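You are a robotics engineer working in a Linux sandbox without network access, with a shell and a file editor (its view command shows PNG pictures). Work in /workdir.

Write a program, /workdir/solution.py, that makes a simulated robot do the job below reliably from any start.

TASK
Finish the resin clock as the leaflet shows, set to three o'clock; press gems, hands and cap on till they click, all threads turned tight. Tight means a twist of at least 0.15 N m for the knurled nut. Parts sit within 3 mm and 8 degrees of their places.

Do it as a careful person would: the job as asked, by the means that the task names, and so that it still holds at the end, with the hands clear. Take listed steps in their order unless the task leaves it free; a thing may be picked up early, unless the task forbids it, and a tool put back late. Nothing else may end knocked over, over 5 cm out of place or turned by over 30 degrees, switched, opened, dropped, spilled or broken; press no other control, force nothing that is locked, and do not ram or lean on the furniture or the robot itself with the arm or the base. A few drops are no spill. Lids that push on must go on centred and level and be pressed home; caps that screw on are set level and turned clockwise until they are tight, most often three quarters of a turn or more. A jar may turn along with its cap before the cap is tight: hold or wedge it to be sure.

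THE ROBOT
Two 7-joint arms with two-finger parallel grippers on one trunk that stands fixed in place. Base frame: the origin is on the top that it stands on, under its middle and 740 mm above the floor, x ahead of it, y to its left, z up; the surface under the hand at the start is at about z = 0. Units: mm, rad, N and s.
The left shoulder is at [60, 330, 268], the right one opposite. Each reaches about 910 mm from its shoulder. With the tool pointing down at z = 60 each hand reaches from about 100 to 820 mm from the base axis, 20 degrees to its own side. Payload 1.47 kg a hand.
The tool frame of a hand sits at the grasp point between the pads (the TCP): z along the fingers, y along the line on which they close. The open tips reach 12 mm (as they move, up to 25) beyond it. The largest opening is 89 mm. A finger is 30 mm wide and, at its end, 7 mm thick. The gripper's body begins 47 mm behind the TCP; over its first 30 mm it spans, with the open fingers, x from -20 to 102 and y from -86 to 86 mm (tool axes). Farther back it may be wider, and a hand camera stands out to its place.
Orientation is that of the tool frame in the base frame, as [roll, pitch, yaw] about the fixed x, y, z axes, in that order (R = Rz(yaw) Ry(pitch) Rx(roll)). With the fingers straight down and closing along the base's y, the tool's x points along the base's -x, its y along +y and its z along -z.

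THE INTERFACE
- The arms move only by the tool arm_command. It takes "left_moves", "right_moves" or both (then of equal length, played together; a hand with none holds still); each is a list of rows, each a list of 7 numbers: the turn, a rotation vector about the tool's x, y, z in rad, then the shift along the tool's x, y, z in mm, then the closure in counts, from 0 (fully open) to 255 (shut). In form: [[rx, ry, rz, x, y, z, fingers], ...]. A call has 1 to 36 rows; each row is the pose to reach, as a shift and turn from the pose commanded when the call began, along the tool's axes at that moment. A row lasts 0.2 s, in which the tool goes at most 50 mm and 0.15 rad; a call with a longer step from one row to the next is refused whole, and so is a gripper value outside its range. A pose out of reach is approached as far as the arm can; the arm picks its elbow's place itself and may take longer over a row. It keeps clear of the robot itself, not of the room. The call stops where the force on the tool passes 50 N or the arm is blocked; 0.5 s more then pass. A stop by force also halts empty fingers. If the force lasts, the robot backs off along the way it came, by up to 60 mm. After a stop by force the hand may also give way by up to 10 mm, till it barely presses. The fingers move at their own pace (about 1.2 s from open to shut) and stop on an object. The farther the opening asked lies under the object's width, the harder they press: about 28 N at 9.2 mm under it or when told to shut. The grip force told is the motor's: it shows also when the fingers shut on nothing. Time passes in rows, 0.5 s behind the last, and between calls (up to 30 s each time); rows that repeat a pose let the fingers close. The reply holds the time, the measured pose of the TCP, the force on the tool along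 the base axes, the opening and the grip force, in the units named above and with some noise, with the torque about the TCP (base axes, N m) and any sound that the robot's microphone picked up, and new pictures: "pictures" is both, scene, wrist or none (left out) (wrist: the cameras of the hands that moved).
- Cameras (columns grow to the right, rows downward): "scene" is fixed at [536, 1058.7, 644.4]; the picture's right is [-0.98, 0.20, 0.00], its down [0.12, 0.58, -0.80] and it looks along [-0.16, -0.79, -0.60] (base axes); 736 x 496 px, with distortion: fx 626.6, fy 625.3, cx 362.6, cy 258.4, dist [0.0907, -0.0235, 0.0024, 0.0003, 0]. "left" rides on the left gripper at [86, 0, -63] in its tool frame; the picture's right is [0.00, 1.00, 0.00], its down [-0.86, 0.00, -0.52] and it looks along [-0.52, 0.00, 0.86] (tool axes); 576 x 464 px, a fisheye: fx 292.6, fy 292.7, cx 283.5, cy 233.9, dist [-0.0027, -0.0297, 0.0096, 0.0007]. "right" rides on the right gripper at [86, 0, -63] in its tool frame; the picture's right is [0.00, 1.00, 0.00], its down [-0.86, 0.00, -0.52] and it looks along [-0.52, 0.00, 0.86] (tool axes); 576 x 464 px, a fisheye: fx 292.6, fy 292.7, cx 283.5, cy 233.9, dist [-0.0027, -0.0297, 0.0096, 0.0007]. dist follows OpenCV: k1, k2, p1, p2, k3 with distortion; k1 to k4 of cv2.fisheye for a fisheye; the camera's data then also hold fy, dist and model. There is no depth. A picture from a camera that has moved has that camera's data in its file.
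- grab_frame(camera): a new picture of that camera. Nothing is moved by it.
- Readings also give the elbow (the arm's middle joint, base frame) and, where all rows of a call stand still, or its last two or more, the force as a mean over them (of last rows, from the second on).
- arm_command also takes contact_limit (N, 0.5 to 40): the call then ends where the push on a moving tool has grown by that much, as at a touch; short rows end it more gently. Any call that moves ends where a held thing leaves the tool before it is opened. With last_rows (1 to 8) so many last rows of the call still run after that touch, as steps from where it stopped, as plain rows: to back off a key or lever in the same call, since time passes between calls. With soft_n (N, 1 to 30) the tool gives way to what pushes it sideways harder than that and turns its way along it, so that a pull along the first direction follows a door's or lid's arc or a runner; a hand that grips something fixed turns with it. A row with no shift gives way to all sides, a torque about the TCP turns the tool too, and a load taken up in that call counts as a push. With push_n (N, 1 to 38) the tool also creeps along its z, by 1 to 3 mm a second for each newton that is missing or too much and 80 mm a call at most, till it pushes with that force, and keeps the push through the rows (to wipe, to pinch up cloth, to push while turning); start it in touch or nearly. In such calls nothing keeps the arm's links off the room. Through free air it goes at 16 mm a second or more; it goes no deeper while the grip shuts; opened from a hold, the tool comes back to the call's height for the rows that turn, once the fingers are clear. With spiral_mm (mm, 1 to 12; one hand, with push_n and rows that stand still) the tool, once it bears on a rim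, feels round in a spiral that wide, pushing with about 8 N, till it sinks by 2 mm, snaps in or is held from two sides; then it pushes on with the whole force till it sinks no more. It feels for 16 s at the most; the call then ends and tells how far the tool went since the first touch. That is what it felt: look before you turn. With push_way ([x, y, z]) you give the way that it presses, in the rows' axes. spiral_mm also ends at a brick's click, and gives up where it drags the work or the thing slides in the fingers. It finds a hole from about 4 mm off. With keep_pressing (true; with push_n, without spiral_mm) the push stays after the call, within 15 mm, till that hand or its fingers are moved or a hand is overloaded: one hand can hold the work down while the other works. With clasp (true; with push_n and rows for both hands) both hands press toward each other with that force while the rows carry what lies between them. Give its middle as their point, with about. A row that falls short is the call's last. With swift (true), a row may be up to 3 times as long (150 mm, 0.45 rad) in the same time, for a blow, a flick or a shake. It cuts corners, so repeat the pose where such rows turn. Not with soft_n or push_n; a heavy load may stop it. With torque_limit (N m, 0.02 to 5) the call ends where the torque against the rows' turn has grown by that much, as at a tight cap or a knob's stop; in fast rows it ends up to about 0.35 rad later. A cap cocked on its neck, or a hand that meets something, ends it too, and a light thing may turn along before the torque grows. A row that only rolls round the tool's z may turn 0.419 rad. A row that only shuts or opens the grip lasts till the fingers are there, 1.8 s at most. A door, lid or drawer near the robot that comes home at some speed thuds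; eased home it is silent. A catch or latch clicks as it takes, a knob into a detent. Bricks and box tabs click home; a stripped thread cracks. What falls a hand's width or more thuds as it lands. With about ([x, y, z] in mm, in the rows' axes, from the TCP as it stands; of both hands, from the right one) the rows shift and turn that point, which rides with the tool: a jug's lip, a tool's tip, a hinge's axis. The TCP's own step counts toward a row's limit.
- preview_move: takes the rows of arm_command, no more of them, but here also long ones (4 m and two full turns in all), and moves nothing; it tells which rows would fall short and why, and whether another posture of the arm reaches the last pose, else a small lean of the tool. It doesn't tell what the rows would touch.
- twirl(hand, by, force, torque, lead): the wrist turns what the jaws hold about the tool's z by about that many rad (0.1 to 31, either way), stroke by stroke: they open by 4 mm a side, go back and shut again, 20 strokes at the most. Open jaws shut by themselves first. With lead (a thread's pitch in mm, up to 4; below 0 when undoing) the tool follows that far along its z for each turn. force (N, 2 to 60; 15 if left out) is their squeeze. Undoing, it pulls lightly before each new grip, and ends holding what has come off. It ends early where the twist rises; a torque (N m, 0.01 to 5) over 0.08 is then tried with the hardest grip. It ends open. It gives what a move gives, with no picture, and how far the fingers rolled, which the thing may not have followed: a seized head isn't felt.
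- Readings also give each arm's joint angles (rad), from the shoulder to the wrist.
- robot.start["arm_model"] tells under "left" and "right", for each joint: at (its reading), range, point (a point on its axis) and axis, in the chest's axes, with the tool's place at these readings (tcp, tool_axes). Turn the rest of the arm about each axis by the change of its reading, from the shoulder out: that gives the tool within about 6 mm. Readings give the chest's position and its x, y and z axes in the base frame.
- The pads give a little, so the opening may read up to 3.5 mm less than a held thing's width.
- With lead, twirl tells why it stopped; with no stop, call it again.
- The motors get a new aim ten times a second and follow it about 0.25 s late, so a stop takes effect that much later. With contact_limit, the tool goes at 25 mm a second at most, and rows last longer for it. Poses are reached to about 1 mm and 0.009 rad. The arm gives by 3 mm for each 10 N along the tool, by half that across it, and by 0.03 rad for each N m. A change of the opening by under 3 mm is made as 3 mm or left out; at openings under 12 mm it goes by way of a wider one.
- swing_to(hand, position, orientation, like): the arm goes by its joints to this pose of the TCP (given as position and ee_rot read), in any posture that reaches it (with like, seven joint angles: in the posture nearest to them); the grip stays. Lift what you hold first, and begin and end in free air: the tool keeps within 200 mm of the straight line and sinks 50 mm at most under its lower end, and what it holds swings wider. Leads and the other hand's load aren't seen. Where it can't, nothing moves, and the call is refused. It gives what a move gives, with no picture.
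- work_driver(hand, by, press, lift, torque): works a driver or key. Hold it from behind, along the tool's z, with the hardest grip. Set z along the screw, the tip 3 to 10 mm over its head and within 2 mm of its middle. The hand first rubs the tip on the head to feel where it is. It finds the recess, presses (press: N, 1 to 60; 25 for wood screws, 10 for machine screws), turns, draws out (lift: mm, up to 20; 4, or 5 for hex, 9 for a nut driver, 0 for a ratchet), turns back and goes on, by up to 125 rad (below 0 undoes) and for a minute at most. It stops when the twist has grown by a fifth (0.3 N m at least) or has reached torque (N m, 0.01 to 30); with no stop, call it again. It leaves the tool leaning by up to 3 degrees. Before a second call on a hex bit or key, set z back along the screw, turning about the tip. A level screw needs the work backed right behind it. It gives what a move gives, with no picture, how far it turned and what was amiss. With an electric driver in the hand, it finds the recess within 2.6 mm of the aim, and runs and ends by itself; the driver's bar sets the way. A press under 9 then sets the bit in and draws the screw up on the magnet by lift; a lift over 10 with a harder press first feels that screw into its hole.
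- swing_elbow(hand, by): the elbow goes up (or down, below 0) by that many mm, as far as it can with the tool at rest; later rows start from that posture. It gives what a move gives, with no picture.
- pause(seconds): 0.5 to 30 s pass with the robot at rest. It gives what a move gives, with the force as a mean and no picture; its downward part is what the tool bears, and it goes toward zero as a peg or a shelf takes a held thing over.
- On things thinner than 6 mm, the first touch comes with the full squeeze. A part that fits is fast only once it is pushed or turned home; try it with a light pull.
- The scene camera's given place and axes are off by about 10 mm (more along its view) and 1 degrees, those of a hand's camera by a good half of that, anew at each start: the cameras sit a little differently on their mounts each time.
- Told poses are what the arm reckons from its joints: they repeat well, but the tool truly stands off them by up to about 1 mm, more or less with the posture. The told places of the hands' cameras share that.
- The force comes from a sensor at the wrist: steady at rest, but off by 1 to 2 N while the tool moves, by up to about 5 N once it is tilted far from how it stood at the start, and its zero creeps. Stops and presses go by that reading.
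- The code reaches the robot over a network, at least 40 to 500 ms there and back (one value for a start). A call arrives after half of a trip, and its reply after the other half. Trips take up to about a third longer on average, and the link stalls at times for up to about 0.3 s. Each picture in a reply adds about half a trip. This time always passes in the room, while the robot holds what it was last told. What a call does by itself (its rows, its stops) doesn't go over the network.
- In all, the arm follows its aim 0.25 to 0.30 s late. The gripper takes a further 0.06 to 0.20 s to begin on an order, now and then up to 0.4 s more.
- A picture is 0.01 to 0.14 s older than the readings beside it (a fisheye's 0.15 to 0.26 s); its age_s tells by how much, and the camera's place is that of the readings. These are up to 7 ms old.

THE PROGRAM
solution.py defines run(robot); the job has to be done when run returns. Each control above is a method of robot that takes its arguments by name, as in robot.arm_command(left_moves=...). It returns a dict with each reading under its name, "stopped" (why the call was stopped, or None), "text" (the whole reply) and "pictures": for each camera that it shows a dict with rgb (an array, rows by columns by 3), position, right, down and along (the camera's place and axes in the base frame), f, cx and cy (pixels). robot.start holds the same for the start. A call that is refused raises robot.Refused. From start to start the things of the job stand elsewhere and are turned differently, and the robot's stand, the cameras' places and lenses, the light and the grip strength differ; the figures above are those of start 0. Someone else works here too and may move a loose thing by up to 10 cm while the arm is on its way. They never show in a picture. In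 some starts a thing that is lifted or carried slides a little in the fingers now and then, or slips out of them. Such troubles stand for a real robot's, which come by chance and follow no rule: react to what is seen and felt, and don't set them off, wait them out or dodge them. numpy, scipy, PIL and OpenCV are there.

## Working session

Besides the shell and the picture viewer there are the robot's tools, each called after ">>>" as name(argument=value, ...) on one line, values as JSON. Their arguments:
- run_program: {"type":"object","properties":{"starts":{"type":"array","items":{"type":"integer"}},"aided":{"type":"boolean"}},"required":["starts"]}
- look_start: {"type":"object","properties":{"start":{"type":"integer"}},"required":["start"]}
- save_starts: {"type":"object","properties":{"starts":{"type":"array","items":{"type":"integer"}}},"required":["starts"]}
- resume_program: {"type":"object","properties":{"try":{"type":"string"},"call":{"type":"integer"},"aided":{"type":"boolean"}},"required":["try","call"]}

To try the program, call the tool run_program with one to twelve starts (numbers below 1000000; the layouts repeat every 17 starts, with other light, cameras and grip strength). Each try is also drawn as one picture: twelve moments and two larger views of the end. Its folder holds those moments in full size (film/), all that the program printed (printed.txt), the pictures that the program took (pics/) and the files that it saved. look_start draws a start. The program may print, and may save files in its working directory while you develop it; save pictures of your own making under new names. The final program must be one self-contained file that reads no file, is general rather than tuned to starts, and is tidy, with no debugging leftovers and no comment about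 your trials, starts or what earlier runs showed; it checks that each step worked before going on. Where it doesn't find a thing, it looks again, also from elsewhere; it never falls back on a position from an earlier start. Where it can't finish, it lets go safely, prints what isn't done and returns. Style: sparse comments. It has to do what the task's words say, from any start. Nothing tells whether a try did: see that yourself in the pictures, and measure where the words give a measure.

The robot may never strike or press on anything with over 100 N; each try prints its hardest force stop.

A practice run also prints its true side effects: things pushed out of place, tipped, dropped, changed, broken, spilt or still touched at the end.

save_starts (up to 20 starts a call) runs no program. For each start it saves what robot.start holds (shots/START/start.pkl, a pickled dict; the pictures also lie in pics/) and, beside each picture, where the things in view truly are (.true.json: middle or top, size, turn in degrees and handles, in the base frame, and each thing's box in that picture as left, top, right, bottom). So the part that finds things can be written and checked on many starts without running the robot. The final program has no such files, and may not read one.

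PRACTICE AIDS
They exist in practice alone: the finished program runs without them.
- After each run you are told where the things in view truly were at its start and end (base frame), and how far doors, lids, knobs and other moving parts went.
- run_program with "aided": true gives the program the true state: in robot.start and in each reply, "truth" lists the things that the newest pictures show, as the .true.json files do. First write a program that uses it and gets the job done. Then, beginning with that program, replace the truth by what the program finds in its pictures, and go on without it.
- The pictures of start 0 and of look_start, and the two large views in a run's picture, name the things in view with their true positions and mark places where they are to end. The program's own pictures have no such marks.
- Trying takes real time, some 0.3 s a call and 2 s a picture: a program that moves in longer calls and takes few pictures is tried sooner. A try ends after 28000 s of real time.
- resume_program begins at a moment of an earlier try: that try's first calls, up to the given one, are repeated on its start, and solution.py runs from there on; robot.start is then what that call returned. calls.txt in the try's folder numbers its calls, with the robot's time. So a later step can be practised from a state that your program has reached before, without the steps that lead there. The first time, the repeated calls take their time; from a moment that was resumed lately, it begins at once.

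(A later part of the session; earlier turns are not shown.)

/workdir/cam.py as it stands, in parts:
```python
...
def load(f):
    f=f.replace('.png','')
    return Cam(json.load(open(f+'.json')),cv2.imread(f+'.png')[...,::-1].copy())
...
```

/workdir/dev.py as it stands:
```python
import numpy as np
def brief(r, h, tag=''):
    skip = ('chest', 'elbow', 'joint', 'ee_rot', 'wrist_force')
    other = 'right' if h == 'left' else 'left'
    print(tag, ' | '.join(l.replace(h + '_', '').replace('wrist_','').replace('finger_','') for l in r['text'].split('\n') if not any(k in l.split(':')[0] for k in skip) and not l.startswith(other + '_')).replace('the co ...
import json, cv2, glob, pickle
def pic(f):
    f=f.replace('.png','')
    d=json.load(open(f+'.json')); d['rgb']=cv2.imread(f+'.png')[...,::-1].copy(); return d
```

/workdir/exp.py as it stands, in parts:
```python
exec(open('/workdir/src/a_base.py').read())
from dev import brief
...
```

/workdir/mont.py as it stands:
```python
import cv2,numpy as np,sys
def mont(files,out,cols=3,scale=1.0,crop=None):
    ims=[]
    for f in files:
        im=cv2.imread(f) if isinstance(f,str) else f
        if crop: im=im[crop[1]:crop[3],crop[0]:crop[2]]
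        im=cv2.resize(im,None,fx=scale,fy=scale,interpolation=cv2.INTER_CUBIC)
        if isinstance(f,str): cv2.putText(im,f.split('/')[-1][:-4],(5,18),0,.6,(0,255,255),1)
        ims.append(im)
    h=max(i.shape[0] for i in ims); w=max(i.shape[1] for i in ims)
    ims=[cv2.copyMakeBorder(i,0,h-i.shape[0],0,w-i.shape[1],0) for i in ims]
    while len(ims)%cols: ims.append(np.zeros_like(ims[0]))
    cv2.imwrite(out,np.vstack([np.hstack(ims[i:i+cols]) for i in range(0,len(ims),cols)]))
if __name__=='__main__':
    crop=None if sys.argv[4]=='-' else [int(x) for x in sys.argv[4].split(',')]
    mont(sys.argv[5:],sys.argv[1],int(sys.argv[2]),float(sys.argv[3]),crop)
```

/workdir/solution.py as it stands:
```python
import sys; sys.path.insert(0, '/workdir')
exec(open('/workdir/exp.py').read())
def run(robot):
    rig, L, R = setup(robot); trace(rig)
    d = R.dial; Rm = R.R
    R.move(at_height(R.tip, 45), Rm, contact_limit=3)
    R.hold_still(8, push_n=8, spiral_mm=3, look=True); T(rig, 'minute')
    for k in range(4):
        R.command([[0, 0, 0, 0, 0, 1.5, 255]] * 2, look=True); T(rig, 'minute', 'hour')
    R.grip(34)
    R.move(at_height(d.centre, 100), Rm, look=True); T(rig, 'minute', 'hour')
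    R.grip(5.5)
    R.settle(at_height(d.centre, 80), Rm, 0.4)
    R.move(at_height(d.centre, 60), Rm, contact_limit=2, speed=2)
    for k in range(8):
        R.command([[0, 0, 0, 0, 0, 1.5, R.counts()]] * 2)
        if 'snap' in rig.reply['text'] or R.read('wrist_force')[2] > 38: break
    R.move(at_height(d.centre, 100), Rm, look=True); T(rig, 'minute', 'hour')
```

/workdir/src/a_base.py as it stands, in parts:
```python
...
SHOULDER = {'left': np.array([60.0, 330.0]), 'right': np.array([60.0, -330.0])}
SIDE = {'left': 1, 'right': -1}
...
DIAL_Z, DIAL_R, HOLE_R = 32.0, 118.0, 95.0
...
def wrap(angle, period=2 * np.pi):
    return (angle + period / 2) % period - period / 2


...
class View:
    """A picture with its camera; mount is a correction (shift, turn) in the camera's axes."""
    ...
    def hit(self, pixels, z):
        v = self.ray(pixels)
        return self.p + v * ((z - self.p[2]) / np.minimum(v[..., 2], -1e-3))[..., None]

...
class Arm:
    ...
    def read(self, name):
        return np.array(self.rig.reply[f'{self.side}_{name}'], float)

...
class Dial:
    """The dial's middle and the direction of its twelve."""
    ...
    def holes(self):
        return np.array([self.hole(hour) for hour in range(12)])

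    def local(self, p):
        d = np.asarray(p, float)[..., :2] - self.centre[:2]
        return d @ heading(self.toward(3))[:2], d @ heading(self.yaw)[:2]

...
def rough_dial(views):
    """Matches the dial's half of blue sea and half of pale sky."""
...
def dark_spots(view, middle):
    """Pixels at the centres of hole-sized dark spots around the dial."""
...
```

```bash
cd /workdir; cat > t2.py <<'E'
exec(open('exp.py').read())
from dev import pic
import glob
cal=pickle.load(open('runs/008_start12/cal.pkl','rb'))
d0=Dial(*cal['right'][1][:2],cal['right'][2])
for f in sorted(glob.glob('runs/009_start12/pics/*right.png'))+sorted(glob.glob('runs/010_start12/pics/*right.png'))+sorted(glob.glob('runs/014_start12/pics/*right.png')):
    v=View(pic(f),cal['right'][0])
    s=v.hit(dark_spots(v,d0.centre),DIAL_Z)
    if not len(s): continue
    m=np.linalg.norm(d0.holes()[:,None]-s,axis=2); h=np.flatnonzero(m.min(1)<8)
    if len(h)<4: continue
    s=s[m.argmin(1)[h]]
    r=least_squares(lambda x:(Dial(*x).holes()[h]-s)[:,:2].ravel(),[*d0.centre[:2],d0.yaw])
    print(f[5:8],f[-13:-10],len(h),r.x[:2].round(1),np.degrees(r.x[2]).round(1),np.std(r.fun).round(2))
E
python3 t2.py; ls runs/015_start12/film; python3 mont.py v/a.png 2 1 - runs/015_start12/film/11*.png runs/015_start12/film/10*.png
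```

```text
009 059 7 [ 375.7 -218.8] 44.8 0.08
009 060 5 [ 376.  -218.8] 44.8 0.09
009 063 10 [ 376.1 -218.7] 44.8 0.16
009 081 8 [ 376.  -218.6] 44.8 0.13
009 082 5 [ 376.3 -219.3] 44.8 0.07
010 084 5 [ 376.3 -219.3] 44.8 0.06
010 087 5 [ 376.5 -219.1] 44.7 0.08
010 090 5 [ 376.4 -219.2] 44.7 0.06
010 093 5 [ 375.6 -219. ] 44.2 0.09
010 096 5 [ 375.2 -218.8] 44.0 0.1
010 099 5 [ 376.1 -218.7] 43.5 0.08
010 102 5 [ 375.8 -218.6] 46.0 0.05
014 105 5 [ 375.9 -218.8] 46.1 0.08
014 123 9 [ 375.9 -218.7] 46.1 0.19
014 124 6 [ 376.  -219.1] 46.0 0.15
014 125 5 [ 375.3 -218.7] 45.9 0.12
014 128 5 [ 376.1 -218.6] 45.9 0.07
014 130 8 [ 375.9 -218.9] 45.9 0.1
014 145 9 [ 376.2 -218.8] 45.9 0.21
014 146 8 [ 376.1 -218.4] 45.8 0.17
014 147 7 [ 376.4 -218.8] 45.8 0.2
014 149 6 [ 376.3 -218.7] 45.8 0.13
014 151 8 [ 376.5 -218.8] 45.8 0.13
014 166 9 [ 376.5 -218.6] 45.8 0.17
014 167 8 [ 376.4 -218.8] 45.8 0.22
014 168 10 [ 376.1 -219.1] 45.6 0.41
014 171 10 [ 376.1 -218.7] 45.6 0.43
014 173 8 [ 376.3 -219.1] 45.6 0.21
00_255s.png
01_292s.png
02_292s.png
03_307s.png
04_307s.png
05_323s.png
06_323s.png
07_343s.png
08_343s.png
09_362s.png
10_362s.png
11_375s.png
```

View /workdir/runs/015_start12/film.png

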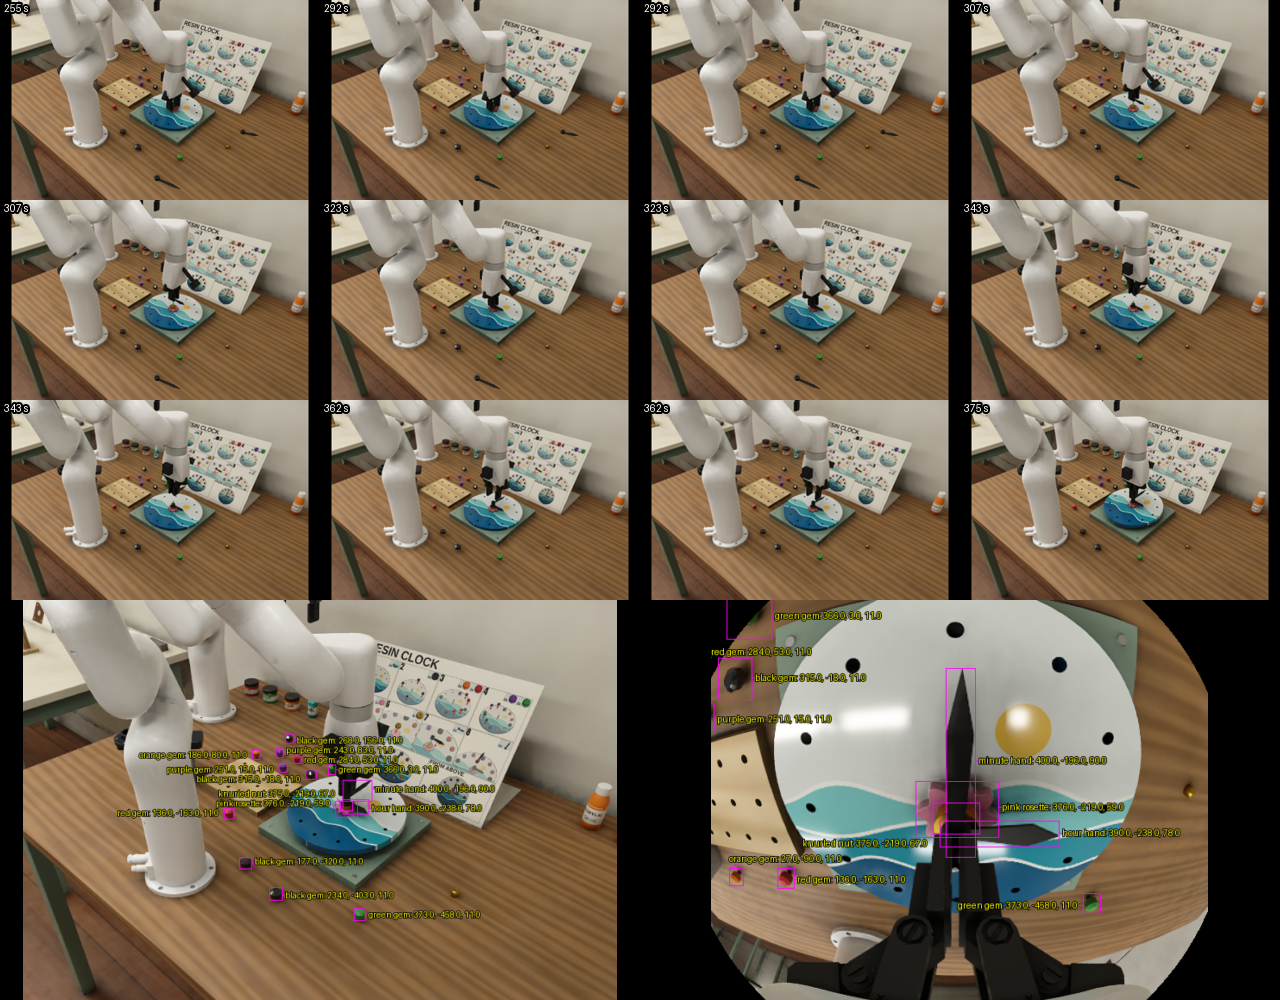

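```bash
cd /workdir; cat > t2.py <<'E'
exec(open('exp.py').read())
import json
D={}
for s in range(17):
    st=pickle.load(open(f'shots/{s}/start.pkl','rb'))
    d=rough_dial([View(p) for p in st['pictures'].values()])
    things={}
    for c in ('scene','left','right'):
        j=json.load(open(f'shots/{s}/pics/000_{c}.true.json'))
        for t in (j if isinstance(j,list) else j['things']): things[(t['name'],tuple(t['centre']))]=t
    D[s]=list(things.values())
    if d is None: print(s,'none'); continue
    far={h:round(np.linalg.norm(d.centre[:2]-SHOULDER[h])+95) for h in SIDE}
    odd=[]
    for t in D[s]:
        r={h:round(np.linalg.norm(np.array(t['centre'][:2])-SHOULDER[h])) for h in SIDE}
        ok=[h for h in SIDE if 150<r[h]<690 and far[h]<700]
        if not ok or np.linalg.norm(t['centre'][:2])<150: odd.append((t['name'][:6],t['centre'][:2],r['left'],r['right']))
    print(s,d.centre[:2],round(np.degrees(wrap(d.yaw))),far,'up',[round(d.local(SHOULDER[h])[1]) for h in SIDE],len(D[s]),odd)
pickle.dump(D,open('truth.pkl','wb'))
for h in SIDE: print([ (j['range']) for j in st['arm_model'][h]['joints']] if 'joints' in st['arm_model'][h] else st['arm_model'][h])
from mont import mont
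mont([f'shots/{s}/pics/000_scene.png' for s in range(17)],'v/a.png',5,.5)
E
python3 t2.py
```

```text
0 [410. 190.] -45 {'left': 472, 'right': 722} up [-346, 120] 16 [('black ', [750.0, 211.0], 700, 877)]
1 [ 300. -215.] -5 {'left': 691, 'right': 361} up [-287, -229] 16 [('black ', [106.0, 24.0], 309, 357), ('black ', [103.0, -105.0], 437, 229)]
2 [ 360. -255.] 0 {'left': 752, 'right': 404} up [-300, -300] 16 [('knurle', [173.0, -338.0], 677, 113)]
3 [ 360. -165.] 0 {'left': 674, 'right': 437} up [-300, -300] 16 []
4 [ 380. -155.] 45 {'left': 676, 'right': 460} up [117, -350] 16 [('red ge', [84.0, -31.0], 362, 300), ('purple', [59.0, -78.0], 408, 252), ('purple', [41.0, 134.0], 197, 464)]
5 [ 360. -165.] 0 {'left': 674, 'right': 437} up [-300, -300] 16 [('red ge', [137.0, -26.0], 364, 314)]
6 [ 345. -175.] -5 {'left': 675, 'right': 419} up [-328, -270] 16 []
7 [415. 190.] -45 {'left': 477, 'right': 725} up [-350, 117] 16 [('black ', [763.0, 401.0], 707, 1014), ('black ', [773.0, 343.0], 713, 980)]
8 [ 405. -195.] 45 {'left': 723, 'right': 465} up [127, -339] 16 []
9 [ 370. -225.] 45 {'left': 731, 'right': 422} up [173, -293] 16 [('red ge', [67.0, 76.0], 254, 406), ('orange', [189.0, -271.0], 615, 142), ('purple', [164.0, -301.0], 640, 108)]
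10 [ 375. -220.] 45 {'left': 729, 'right': 429} up [166, -301] 16 [('orange', [70.0, 106.0], 224, 436), ('green ', [184.0, -250.0], 593, 148)]
11 [ 300. -225.] -5 {'left': 700, 'right': 357} up [-287, -230] 16 [('orange', [85.0, -93.0], 424, 238), ('green ', [69.0, -46.0], 376, 284)]
12 [ 365. -220.] 45 {'left': 724, 'right': 419} up [173, -293] 16 [('black ', [177.0, -320.0], 660, 117)]
13 [415. 205.] -45 {'left': 471, 'right': 737} up [-339, 127] 16 [('green ', [791.0, 398.0], 734, 1032)]
14 [ 355. -270.] 0 {'left': 764, 'right': 396} up [-295, -295] 16 [('red ge', [102.0, -106.0], 438, 228), ('orange', [147.0, -19.0], 360, 323), ('black ', [160.0, -231.0], 570, 141)]
15 [335. 115.] -45 {'left': 444, 'right': 618} up [-346, 120] 16 [('green ', [758.0, 330.0], 698, 961), ('minute', [92.0, 100.0], 232, 431)]
16 [ 355. -270.] 0 {'left': 764, 'right': 396} up [-295, -295] 16 [('black ', [155.0, -248.0], 586, 125), ('green ', [113.0, -252.0], 584, 94), ('black ', [131.0, -67.0], 403, 272)]
{'at': [0.84631, 0.09704, 0.02531, 1.63956, -0.00262, 1.40499, -2.26945], 'range': [[-3.05433, 3.05433], [-2.02458, 2.05949], [-3.05433, 3.05433], [-0.05236, 3.15905], [-3.05433, 3.05433], [-1.65806, 3.10669], [-3.05433, 3.05433]], 'point': [[60.0, 330.0, 0.0], [60.0, 330.0, 0.0], [78.8, 308.7, 291.7], [112.5, 268.7, 286.6], [338.2, 0.5, 306.5], [338.2, 0.5, 306.5], [387.1, -57.7, 209.5]], 'axis': [[0.0, 0.0, -1.0], [0.7488, 0.6628, 0.0], [-0.0642, 0.0726, -0.9953], [0.7652, 0.6438, -0.0024], [-0.6346, 0.755, 0.1651], [0.7655, 0.6434, 0.0001], [-0.0001, 0.0, 1.0]], 'slides': [False, False, False, False, False, False, False], 'tcp': [387.1, -57.7, 59.7], 'tool_axes': [[-1.0, -0.0002, -0.0001], [-0.0002, 1.0, 0.0], [0.0001, 0.0, -1.0]]}
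{'at': [-0.94352, -0.7004, 0.35605, 2.20278, 0.22672, 1.60727, 2.4836], 'range': [[-3.05433, 3.05433], [-2.02458, 2.05949], [-3.05433, 3.05433], [-0.05236, 3.15905], [-3.05433, 3.05433], [-1.65806, 3.10669], [-3.05433, 3.05433]], 'point': [[60.0, -330.0, 0.0], [60.0, -330.0, 0.0], [-50.8, -177.1, 224.1], [-13.9, -196.8, 255.8], [265.4, -390.8, 343.5], [265.4, -390.8, 343.5], [325.4, -437.2, 246.4]], 'axis': [[0.0, 0.0, 1.0], [0.8096, 0.587, 0.0], [-0.3783, 0.5218, 0.7646], [0.6024, 0.7659, -0.2247], [0.7906, -0.6113, 0.0356], [0.6117, 0.7911, -0.0001], [-0.0007, 0.0004, -1.0]], 'slides': [False, False, False, False, False, False, False], 'tcp': [325.3, -437.2, 96.6], 'tool_axes': [[-1.0, 0.0002, 0.0007], [0.0002, 1.0, 0.0004], [-0.0007, 0.0004, -1.0]]}
```

View /workdir/v/a.png

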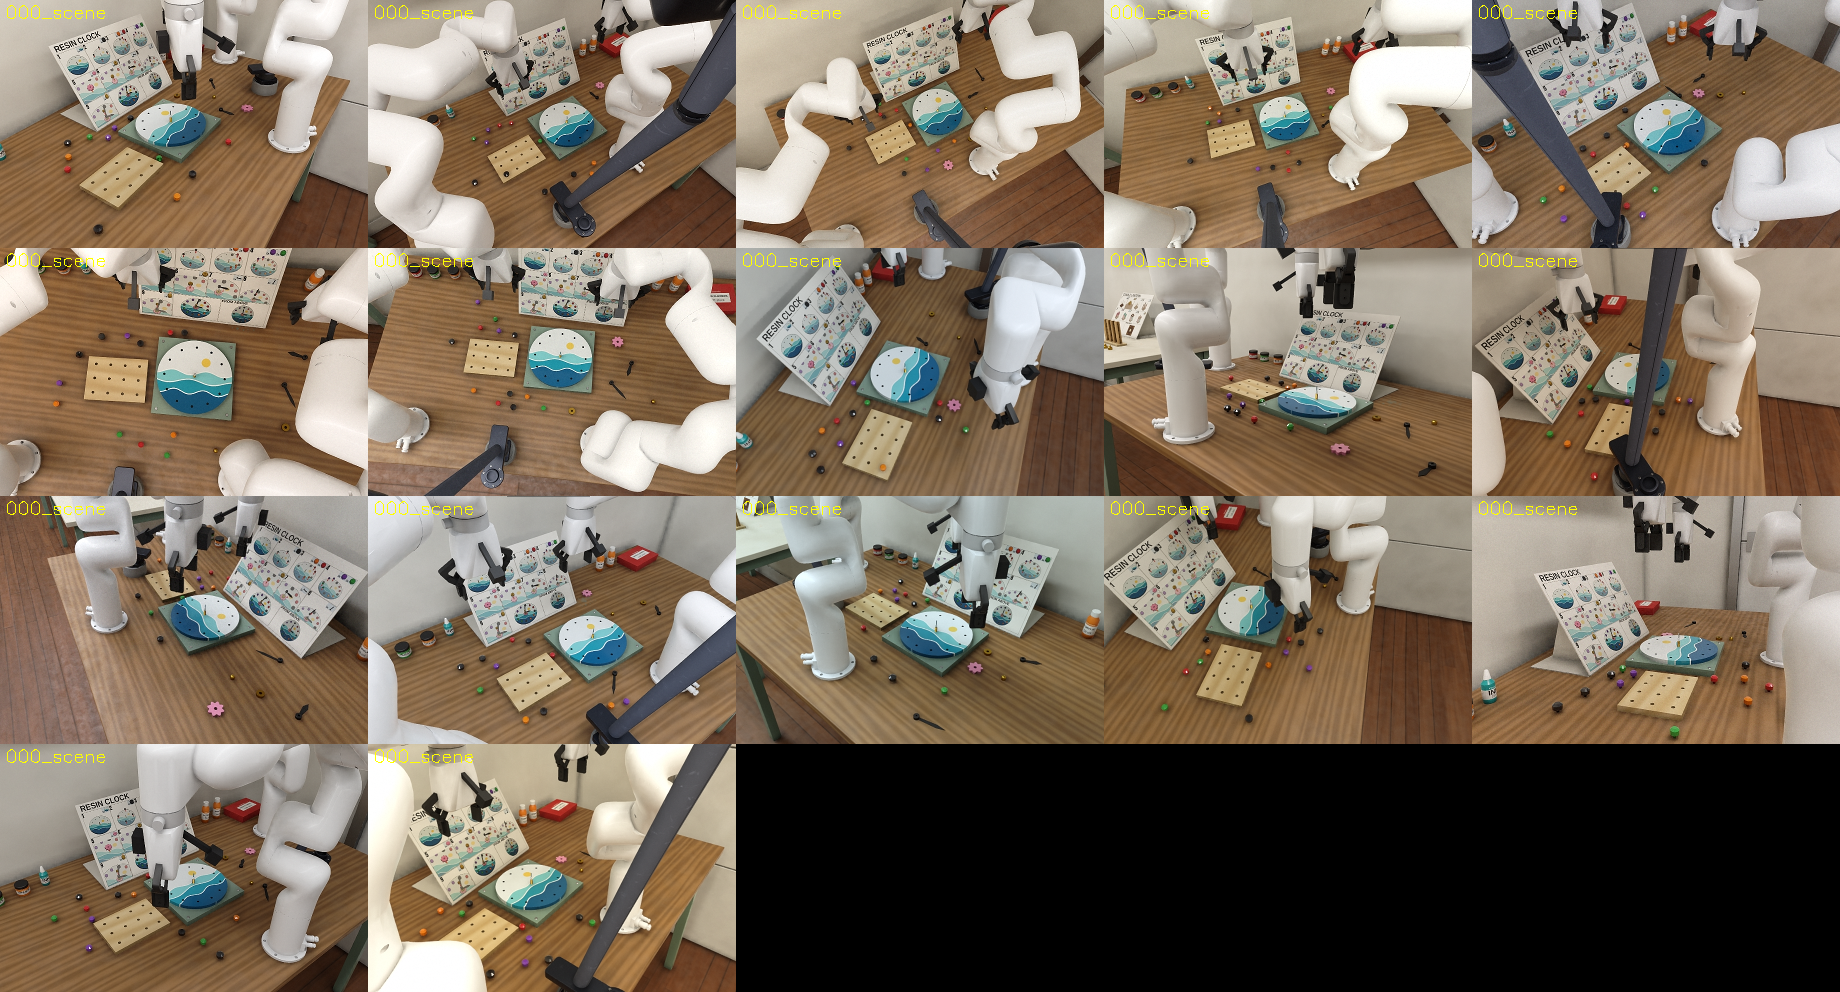

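```bash
cd /workdir; grep -h -A8 -i "would" runs/00[3-7]*/printed.txt | head -30 | cut -c1-400; python3 - <<'E'
import pickle
D=pickle.load(open('/workdir/truth.pkl','rb'))
for s in D:
    for t in D[s]:
        if t['tilt']: print(s,t)
E
```

```text
right hand out of reach, approached as far as the arm can: row 3 (row 3: the arm would meet the other arm; short by 35.0 mm and 0.122 rad)
right joints allow a turn about the tool's z of: [5.585, -0.349]
chest position: [-0.1, 0.0, 267.9]
chest axes: [[1.0, 0.0, 0.0], [0.0, 1.0, 0.0], [0.0, 0.0, 1.0]]
--
{'stopped': None, 'text': "left hand would fall short: row 2 (row 2: the arm would meet the robot's body; short by 149.0 mm and 0.0 rad; no clear posture reaches the last pose from here)", 'left hand would fall short': "row 2 (row 2: the arm would meet the robot's body; short by 149.0 mm and 0.0 rad; no clear posture reaches the last pose from here)", 'truth': [{'name': 'pink rosette', 'centre': [
0 {'name': 'green gem', 'centre': [479.0, 343.0, 9.0], 'size': [18.0, 18.0, 21.0], 'yaw': -178.0, 'tilt': 90, 'foot_top_z': [-1.0, 19.0], 'box': [455, 206, 467, 217]}
2 {'name': 'black gem', 'centre': [464.0, -39.0, 11.0], 'size': [22.0, 22.0, 21.0], 'yaw': -133.0, 'tilt': 90, 'foot_top_z': [-5.0, 26.0], 'box': [510, 151, 523, 165]}
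4 {'name': 'orange gem', 'centre': [299.0, -10.0, 9.0], 'size': [18.0, 18.0, 21.0], 'yaw': 45.0, 'tilt': 90, 'foot_top_z': [-3.0, 21.0], 'box': [480, 82, 498, 102]}
5 {'name': 'black gem', 'centre': [404.0, 204.0, 12.0], 'size': [22.0, 22.0, 21.0], 'yaw': -112.0, 'tilt': 141, 'foot_top_z': [-4.0, 28.0]}
6 {'name': 'green gem', 'centre': [506.0, 102.0, 11.0], 'size': [18.0, 18.0, 21.0], 'yaw': 122.0, 'tilt': 180, 'foot_top_z': [0.0, 21.0], 'box': [521, 194, 532, 207]}
6 {'name': 'purple gem', 'centre': [458.0, 81.0, 9.0], 'size': [18.0, 18.0, 21.0], 'yaw': -86.0, 'tilt': 90, 'foot_top_z': [-4.0, 22.0], 'box': [521, 166, 533, 182]}
13 {'name': 'orange gem', 'centre': [473.0, 421.0, 11.0], 'size': [18.0, 18.0, 21.0], 'yaw': -4.0, 'tilt': 180, 'foot_top_z': [0.0, 21.0], 'box': [531, 178, 543, 191]}
13 {'name': 'orange gem', 'centre': [620.0, 277.0, 8.0], 'size': [18.0, 18.0, 21.0], 'yaw': 115.0, 'tilt': 53, 'foot_top_z': [-6.0, 23.0], 'box': [446, 255, 457, 268]}
13 {'name': 'black gem', 'centre': [605.0, 228.0, 11.0], 'size': [22.0, 22.0, 21.0], 'yaw': -154.0, 'tilt': 90, 'foot_top_z': [-2.0, 23.0], 'box': [422, 248, 436, 264]}
```

```bash
cd /workdir; cp src/a_base.py src/old_base.py; cat > src/a_base.py <<'E'
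"""Finishes the resin clock as its leaflet shows. Units: mm, rad, N."""
import itertools

import cv2
import numpy as np
from scipy import ndimage
from scipy.optimize import least_squares, minimize
from scipy.spatial.transform import Rotation

UP = np.array([0.0, 0.0, 1.0])
TOOL_DOWN = np.diag([-1.0, 1.0, -1.0])
SIDE = {'left': 1, 'right': -1}
SHOULDER = {'left': np.array([60.0, 330.0, 0.0]), 'right': np.array([60.0, -330.0, 0.0])}
CAMERA = np.array([86.0, 0.0, -88.0])  # in the tool's axes, from between the fingertips
TIP = 25.0  # from the TCP to the fingertips
OPEN, SHUT = 89.0, 0.0
CARRY = 110.0

DIAL_Z, DIAL_R, HOLE_R = 32.0, 118.0, 95.0
HOLDER_Z, SPINDLE_TOP = 15.0, 76.0


class Trouble(Exception):
    pass


def norm(v):
    return np.linalg.norm(v, axis=-1)


def apart(a, b):
    return norm(np.asarray(a)[..., :2] - np.asarray(b)[..., :2])


def wrap(angle, period=2 * np.pi):
    return (angle + period / 2) % period - period / 2


def ramp(x, low, high):
    return np.clip((x - low) / (high - low), 0, 1)


def turn(vector):
    return cv2.Rodrigues(np.asarray(vector, float))[0]


def heading(angle):
    return np.array([np.cos(angle), np.sin(angle), 0.0])


def bearing(v):
    return float(np.arctan2(v[1], v[0]))


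def at_height(p, z):
    return np.array([p[0], p[1], z], float)


def around(count):
    return np.arange(count) * 2 * np.pi / count


def attitude(yaw, tilt=0.0):
    """Turned to yaw, then tipped so that the top leans toward yaw."""
    return turn(UP * yaw) @ turn([0, tilt, 0])


def tool(yaw, lean=0.0):
    """Fingers down with the camera looking toward yaw; a positive lean takes the camera higher."""
    return attitude(yaw, lean) @ TOOL_DOWN


def split(R):
    """Yaw and remaining tilt (a rotation vector) of a tool orientation."""
    _, _, z, w = Rotation.from_matrix(R @ TOOL_DOWN).as_quat()
    yaw = wrap(2 * np.arctan2(z, w))
    return yaw, Rotation.from_matrix(tool(yaw).T @ R).as_rotvec()


class Frame:
    """A place on the table with axes as on the leaflet: right, up (toward yaw) and height."""

    def __init__(self, x, y, yaw):
        self.centre, self.yaw = np.array([x, y, 0.0]), yaw
        self.axes = np.array([heading(yaw - np.pi / 2), heading(yaw), UP])

    def local(self, points):
        return (points - self.centre) @ self.axes.T

    def point(self, right, up, z):
        return self.centre + np.stack(np.broadcast_arrays(right, up, z), -1) @ self.axes

    def toward(self, hour):
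        return self.yaw - hour * np.pi / 6

    def holes(self):
        return self.point(HOLE_R * np.sin(around(12)), HOLE_R * np.cos(around(12)), DIAL_Z)


class View:
    """A picture with its camera; mount is a correction (shift, turn) in the camera's axes."""

    def __init__(self, picture, mount=None):
        self.picture, self.rgb = picture, picture['rgb']
        u, _, vt = np.linalg.svd(np.array([picture['right'], picture['down'], picture['along']], float).T)
        self.R, self.p = u @ vt, np.array(picture['position'], float)
        if mount is not None:
            self.p, self.R = self.p + self.R @ mount[:3], self.R @ turn(mount[3:])
        self.focal = np.array([picture['f'], picture['fy']])
        self.centre = np.array([picture['cx'], picture['cy']])
        self.k = np.array(picture['dist'], float)
        self.fisheye = picture['model'] == 'fisheye'

    def stretch(self, angle):
        s = angle * angle
        return 1 + s * (self.k[0] + s * (self.k[1] + s * (self.k[2] + s * self.k[3])))

    def project(self, points):
        q = (np.asarray(points, float) - self.p) @ self.R
        r = np.hypot(q[..., 0], q[..., 1]) + 1e-9
        angle = np.minimum(np.arctan2(r, q[..., 2]), 1.45)
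        if self.fisheye:
            spread = angle * self.stretch(angle)
        else:
            t = np.tan(np.minimum(angle, 1.0))
            spread = t * (1 + self.k[0] * t ** 2 + self.k[1] * t ** 4)
        return self.centre + self.focal * q[..., :2] * (spread / r)[..., None]

    def hit(self, pixels, z):
        q = (np.asarray(pixels, float) - self.centre) / self.focal
        angle = r = norm(q) + 1e-9
        for _ in range(10):
            angle = r / self.stretch(angle)
        ray = np.concatenate([q * (np.sin(angle) / r)[..., None], np.cos(angle)[..., None]], -1) @ self.R.T
        return self.p + ray * ((z - self.p[2]) / np.minimum(ray[..., 2], -1e-3))[..., None]

    def sample(self, points, image=None):
        where = self.project(points).astype(np.float32)
        return cv2.remap(self.rgb if image is None else image, where[..., 0], where[..., 1], cv2.INTER_LINEAR)

    def shows(self, points):
        """Whether points are in the picture, clear of the lens's rim and of the open gripper."""
        pixels = self.project(points)
        inside = np.all((pixels > 2) & (pixels < np.array(self.rgb.shape[1::-1]) - 3), -1)
        if not self.fisheye:
            return inside
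        u, v = np.moveaxis((pixels - self.centre) / self.focal, -1, 0)
        return inside & (np.hypot(u, v) < 0.97) & (v < 0.6) & ((v < 0.17) | (np.abs(u) < 0.34))


class Arm:
    """One arm; poses are (tip, R), with the tip between the fingertips."""

    def __init__(self, rig, side):
        self.rig, self.side, self.shoulder = rig, side, SHOULDER[side]
        self.opening = OPEN
        self.mount = None

    def read(self, name):
        return np.array(self.rig.reply[f'{self.side}_{name}'], float)

    @property
    def R(self):
        return Rotation.from_euler('xyz', self.read('ee_rot')).as_matrix()

    @property
    def tip(self):
        return self.read('position') + self.R[:, 2] * TIP

    @property
    def gap(self):
        return float(self.read('finger_gap'))

    def counts(self):
        return 255 if self.opening <= SHUT else float(np.clip((89.3 - self.opening) / 0.35, 0, 255))

    def twist(self, tip, yaw):
        """The last joint's share of a yaw, zero in the middle of its range."""
        return wrap(yaw - bearing(tip - self.shoulder) - np.pi)

    def route(self, stops, step=45.0):
        """Poses in small steps through the stops, turning the way the wrist has room for."""
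        tip, (yaw, tilt) = self.tip, split(self.R)
        joint = SIDE[self.side] * self.read('joint angles')[6]
        twist = joint + wrap(self.twist(tip, yaw) - joint)
        poses = []
        for goal, R in stops:
            goal_yaw, goal_tilt = split(R)
            sweep = wrap(bearing(goal - self.shoulder) - bearing(tip - self.shoulder))
            change = wrap(goal_yaw - yaw)
            if abs(twist + change - sweep) > max(np.pi, abs(twist) + 0.15):
                change -= 2 * np.pi * np.sign(twist + change - sweep)
            turning = abs(change) + norm(goal_tilt - tilt)
            count = int(np.ceil(max(1, (norm(goal - tip) + TIP * turning) / step, turning / 0.13)))
            for s in np.arange(1, count + 1) / count:
                poses.append((tip + s * (goal - tip), tool(yaw + s * change) @ turn(tilt + s * (goal_tilt - tilt))))
            tip, yaw, tilt, twist = goal, yaw + change, goal_tilt, twist + change - sweep
        return poses

    def rows(self, poses):
        p0, R0 = self.read('position'), self.R
        return [[*Rotation.from_matrix(R0.T @ R).as_rotvec().tolist(), *(R0.T @ (tip - R[:, 2] * TIP - p0)).tolist(),
                 self.counts()] for tip, R in poses]

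    def reaches(self, poses):
        """Whether the arm could follow the poses; nothing moves."""
        sparse = poses[::-1][::len(poses) // 34 + 1][::-1]
        try:
            reply = self.rig.robot.preview_move(**{f'{self.side}_moves': self.rows(sparse)})
        except self.rig.robot.Refused:
            return False
        return 'would fall short' not in reply['text']

    def command(self, rows, look=False, **options):
        reply = self.rig.call('arm_command', **{f'{self.side}_moves': rows},
                              pictures='wrist' if look else 'none', **options)
        return View(reply['pictures'][self.side], self.mount) if look else None

    def follow(self, poses, **options):
        """Runs the poses and tells whether the last one was reached without a stop."""
        while poses:
            poses = self.route(poses[:1]) + poses[1:]
            self.command(self.rows(poses[:22]), **options)
            poses = poses[22:]
            if self.rig.reply['stopped'] or 'out of reach' in self.rig.reply['text']:
                return False
        return True

    def move(self, tip, R, step=45.0, **options):
        return self.follow(self.route([(tip, R)], step), **options)

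    def settle(self, tip, R, within=0.6):
        for _ in range(5):
            if apart(self.tip, tip) < within and norm(self.tip - tip) < 1.5 and np.linalg.norm(self.R - R) < 0.025:
                break
            self.move(tip, R, step=20)

    def stay(self, rows=1, **options):
        return self.command([[0.0] * 6 + [self.counts()]] * rows, **options)

    def grip(self, opening):
        self.opening = opening
        self.stay()

    def look(self):
        return self.stay(look=True)


class Rig:
    def __init__(self, robot):
        self.robot, self.reply = robot, robot.start
        self.arms = [Arm(self, side) for side in SIDE]
        self.clicked = False

    def call(self, name, **arguments):
        self.reply = getattr(self.robot, name)(**arguments)
        self.clicked |= any(word in str(self.reply.get('heard', '')) for word in ('snap', 'click'))
        return self.reply
E
cat > src/b_dial.py <<'E'


def plane(middle, half, step, z):
    """Points of a level square; rows run along x and columns along y."""
    s = np.arange(-half, half + step / 2, step)
    x, y = np.meshgrid(middle[0] + s, middle[1] + s, indexing='ij')
    return np.stack([x, y, np.full_like(x, z)], -1)


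def match(views, points, quality, pattern, size, yaws):
    """The frame in which a pattern (right, up -> weight) best fits a quality of the colours at the points."""
    votes, weights = np.zeros(points.shape[:2]), np.zeros(points.shape[:2])
    for view in views:
        steep = (view.p[2] - points[..., 2]) / norm(points - view.p)
        weight = view.shows(points) * ramp(steep, 0.3, 0.9) ** 2
        votes += weight * quality(view, points)
        weights += weight
    seen = (votes / (weights + 0.02)).astype(np.float32)
    patch = plane([0, 0], size, norm(points[0, 1] - points[0, 0]), 0)
    best, frame = 0.3, None
    for yaw in yaws:
        kernel = pattern(*np.moveaxis(Frame(0, 0, yaw).local(patch), -1, 0)[:2])
        score = cv2.filter2D(seen, -1, kernel / kernel.clip(0).sum(), borderType=cv2.BORDER_CONSTANT)
        cell = np.unravel_index(score.argmax(), score.shape)
        if score[cell] > best:
            best, frame = score[cell], Frame(*points[cell][:2], yaw)
    return frame


def rough_dial(views):
    """Matches the dial's half of blue sea."""
    def blue(view, points):
        rgb = view.sample(points, cv2.GaussianBlur(view.rgb, (0, 0), 1.2)).astype(float)
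        return ramp((rgb[..., 2] - rgb[..., 0]) / (rgb.max(-1) + 10), 0.1, 0.25)

    def sea(right, up):
        radius = np.hypot(right, up)
        return np.where((radius < DIAL_R) & (up < 9), 1.0, -0.7 * (radius < 150))

    return match(views, plane([400, 0], 700, 5.0, DIAL_Z), blue, sea, 150, around(72))


def dark_spots(view, middle):
    """Pixels at the centres of hole-sized dark spots around the dial."""
    step = 0.5
    points = plane(middle, 150, step, DIAL_Z)
    level = view.sample(points, view.rgb.max(-1)).astype(np.float32)
    ground = cv2.morphologyEx(cv2.GaussianBlur(level, (0, 0), 1.5), cv2.MORPH_CLOSE, np.ones((25, 25), np.uint8))
    labels, _ = ndimage.label(cv2.GaussianBlur(level, (0, 0), 1) < 0.55 * ground)
    spots = []
    for i, box in enumerate(ndimage.find_objects(labels), 1):
        blob = points[box][labels[box] == i]
        if 12 < len(blob) * step ** 2 < 60 and np.ptp(blob, axis=0).max() < 10 and view.shows(blob).all():
            spots.append(view.project(blob.mean(0)))
    return np.array(spots).reshape(-1, 2)


def ring_of_holes(spots, guess):
    """The dial whose holes agree with most of the spots, turned as near to the guess as they allow."""
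    best, dial = 5, None
    for a, b in itertools.permutations(spots, 2):
        chord = norm(b - a)
        if 40 < chord < 140:
            middle = (a + b) / 2 + np.cross(UP, b - a) / chord * np.sqrt(HOLE_R ** 2 - chord ** 2 / 4)
            trial = Frame(*middle[:2], guess.yaw + wrap(bearing(a - middle) - guess.yaw, np.pi / 6))
            score = ramp(norm(trial.holes()[:, None] - spots).min(1), 12, 4).sum()
            if score > best:
                best, dial = score, trial
    return dial


def calibrate(views, guess):
    """The camera's mount and the dial's frame from views of the holes, or None if they disagree."""
    sightings = []
    for view in views:
        pixels = dark_spots(view, guess.centre)
        spots = view.hit(pixels, DIAL_Z)
        dial = ring_of_holes(spots, guess)
        if dial:
            misses = norm(dial.holes()[:, None] - spots)
            hours = np.flatnonzero(misses.min(1) < 10)
            sightings.append((view.picture, hours, pixels[misses.argmin(1)[hours]]))
    if len(sightings) < 4:
        return None

    def errors(x):
        holes = Frame(*x[6:]).holes()
        return np.concatenate([(View(picture, x[:6]).project(holes[hours]) - pixels).ravel()
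                               for picture, hours, pixels in sightings] + [x[:3] / 40, x[3:6] / 0.08])

    x = np.r_[np.zeros(6), guess.centre[:2], guess.yaw]
    for loss, scale in (('soft_l1', 5.0), ('cauchy', 0.7)):
        fit = least_squares(errors, x, loss=loss, f_scale=scale, x_scale=[1, 1, 1, 0.005, 0.005, 0.005, 1, 1, 0.01])
        x = fit.x
    return (x[:6], Frame(*x[6:])) if np.median(np.abs(fit.fun)) < 0.8 else None
E
cat > src/d_room.py <<'E'


def box(q, low, high):
    """Signed distance from a box."""
    d = np.maximum(np.asarray(low) - q, q - np.asarray(high))
    return norm(np.maximum(d, 0)) + np.minimum(d.max(-1), 0)


def post(points, middle, radius, low, high):
    """Signed distance from an upright cylinder."""
    return box(np.stack([apart(points, middle), points[..., 2]], -1), [-radius, low], [radius, high])


def hand_spheres(opening):
    """Spheres (x, y, z, radius) that wrap the gripper, in the tool's axes from between the fingertips."""
    half = opening / 2
    finger = [(x, half + 3.5, z, 3.5) for x in (-12, -4, 4, 12) for z in (-3.5, -10)]
    finger += [(x, half + 7, z, 7) for x in (-9, 0, 9) for z in (-18, -31)]
    finger += [(0, half + 18, -50, 13), (0, 48 + 0.6 * half, -68, 11)]
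    body = [(0, 27, z, 30) for z in (-98, -130, -162)]
    middle = [(92, 0, -108, 24), (58, 0, -133, 12), (-42, 0, -118, 22), (-42, 0, -135, 22)]
    middle += [(0, 0, z, 46) for z in (-200, -245, -290)]
    return np.array([(x, s * y, z, r) for x, y, z, r in finger + body for s in (1, -1)] + middle, float)


class Room:
    """What the hands have to keep clear of."""

    def __init__(self, dial):
        self.dial, self.holder, self.leaflet = dial, None, None
        self.parts = []

    def fixtures(self, points):
        """Distance from everything but the table and the loose parts."""
        q = self.dial.local(points)
        sheet = self.leaflet.local(points) if self.leaflet else q - [20, 150, 0]
        width = 215 if self.leaflet else 250
        distances = [
            box(q, [-127, -127, -50], [127, 127, 20]), post(points, self.dial.centre, DIAL_R, -50, DIAL_Z),
            post(points, self.dial.centre, 4, 0, SPINDLE_TOP),
            np.maximum(box(sheet, [-width, -50, -50], [width, 220, 275]), 0.5 * sheet[..., 2] - 0.866 * sheet[..., 1]),
            400 - q[..., 1], box(q, [-900, 305, -50], [900, 500, 130]), box(q, [455, 215, -50], [900, 500, 60]),
            post(points, [0, 0], 50, -50, 70), box(points, [-100, -27, 70], [72, 27, 108]),
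            post(points, [-5, -3], 18, 0, 900)]
        for shoulder in SHOULDER.values():
            distances += [post(points, shoulder, 64, -50, 12), post(points, shoulder, 48, 0, 200),
                          post(points, shoulder, 70, 190, 340)]
        if self.holder:
            distances.append(box(self.holder.local(points), [-96, -71, -50], [96, 71, HOLDER_Z]))
        return np.min(distances, 0)

    def distance(self, points, skip=None):
        distance = self.fixtures(points)
        for part in self.parts:
            if part is not skip:
                spheres = part.spheres()
                distance = np.minimum(distance, (norm(points[..., None, :] - spheres[:, :3]) - spheres[:, 3]).min(-1))
        return distance

    def clearance(self, poses, opening, skip=None):
        """Per pose, the room left around the fingers and around the rest of the hand."""
        spheres = hand_spheres(opening)
        points = np.array([tip + spheres[:, :3] @ R.T for tip, R in poses])
        room = self.distance(points, skip) - spheres[:, 3]
        fingers = spheres[:, 2] > -40
        return room[:, fingers].min(1), np.minimum(room, points[..., 2] - spheres[:, 3])[:, ~fingers].min(1)

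    def path(self, arm, tip, R, skip=None):
        """Poses that lift the hand, take it round the furniture and lower it to a pose."""
        def ends(tip, R):
            rise = max(CARRY - tip[2], 0)
            return [tip + rise * UP] + ([tip - rise * R[:, 2] / max(-R[2, 2], 0.7)] if rise and R[2, 2] > -0.995 else [])

        def trial(leave, vias, enter):
            poses = arm.route([(leave, arm.R)] + vias + [(enter, R), (tip, R)])
            tips = np.array([p for p, _ in poses])
            room = np.minimum.reduce([*self.clearance(poses, max(arm.opening, 20), skip), apart(tips, arm.shoulder) - 200])
            return np.sum(np.maximum(30 - room, 0) ** 2) / 30 + len(poses), room[tips[:, 2] > CARRY - 1].min(initial=99), poses

        leave, enter = min(itertools.product(ends(arm.tip, arm.R), ends(tip, R)), key=lambda e: trial(e[0], [], e[1])[0])
        trials = [trial(leave, [], enter)]
        if trials[0][1] < 30:
            height = max(leave[2], enter[2])
            outward = [arm.shoulder + 300 * heading(bearing(p - arm.shoulder)) for p in (leave, enter, (leave + enter) / 2)]
            inward = [self.dial.point(np.clip(self.dial.local(p)[0], -400, 400), 0, 0) for p in (leave, enter)]
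            for via in [at_height(p, height) for p in outward + inward + [np.array([250, 0]), self.dial.centre]]:
                trials.append(trial(leave, [(via, arm.R), (via, R)], enter))
            trials.append(trial(leave, [(at_height(p, height), S) for p, S in zip(outward, (arm.R, R))], enter))
            trials.append(trial(leave, [(at_height(p, height), S) for p, S in zip(np.array(outward)[[0, 2, 1]], (arm.R, R, R))], enter))
        return min(trials, key=lambda t: t[0])[2]

    def choose(self, arm, poses, scores, skip=None, tries=10):
        """Index of the best pose that the arm can get to, or None."""
        scores = np.array(scores, float)
        for i, (tip, R) in enumerate(poses):
            scores[i] -= 30 * max(abs(arm.twist(tip, split(R)[0])) - 2.5, 0)
        for _ in range(tries):
            i = int(np.argmax(scores))
            if scores[i] == -np.inf:
                break
            tip, R = poses[i]
            if arm.reaches(self.path(arm, tip, R, skip)):
                return i
            scores -= [12 * ramp(norm(R[:, 2] - S[:, 2]), 0.25, 0) * (1 + ramp(R[:, 0] @ S[:, 0], 0.5, 1)) for _, S in poses]
            scores[i] = -np.inf
        return None
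E
cat > build.py <<'E'
import sys, glob
def source(parts=None):
    return ''.join(open(f).read() for f in sorted(glob.glob('/workdir/src/[a-h]_*.py')) if parts is None or f.split('/')[-1][0] in parts)
if __name__ == '__main__':
    open('/workdir/solution.py', 'w').write(source())
E
mv src/old_base.py old_base.py; sed -i 's#/workdir/src/a_base.py#/workdir/old_base.py#' exp.py
python3 - <<'E'
import cv2,numpy as np
im=cv2.imread('/workdir/runs/008_start12/pics/011_left.png')
v,u=np.indices(im.shape[:2]); u=(u-283.5)/292.6; v=(v-233.9)/292.6
m=(np.hypot(u, v) < 0.97) & (v < 0.6) & ((v < 0.17) | (np.abs(u) < 0.34))
im[~m]=im[~m]//2+np.array([0,0,80],np.uint8)
cv2.imwrite('/workdir/v/a.png',im)
E
```

```text
(no output)
```

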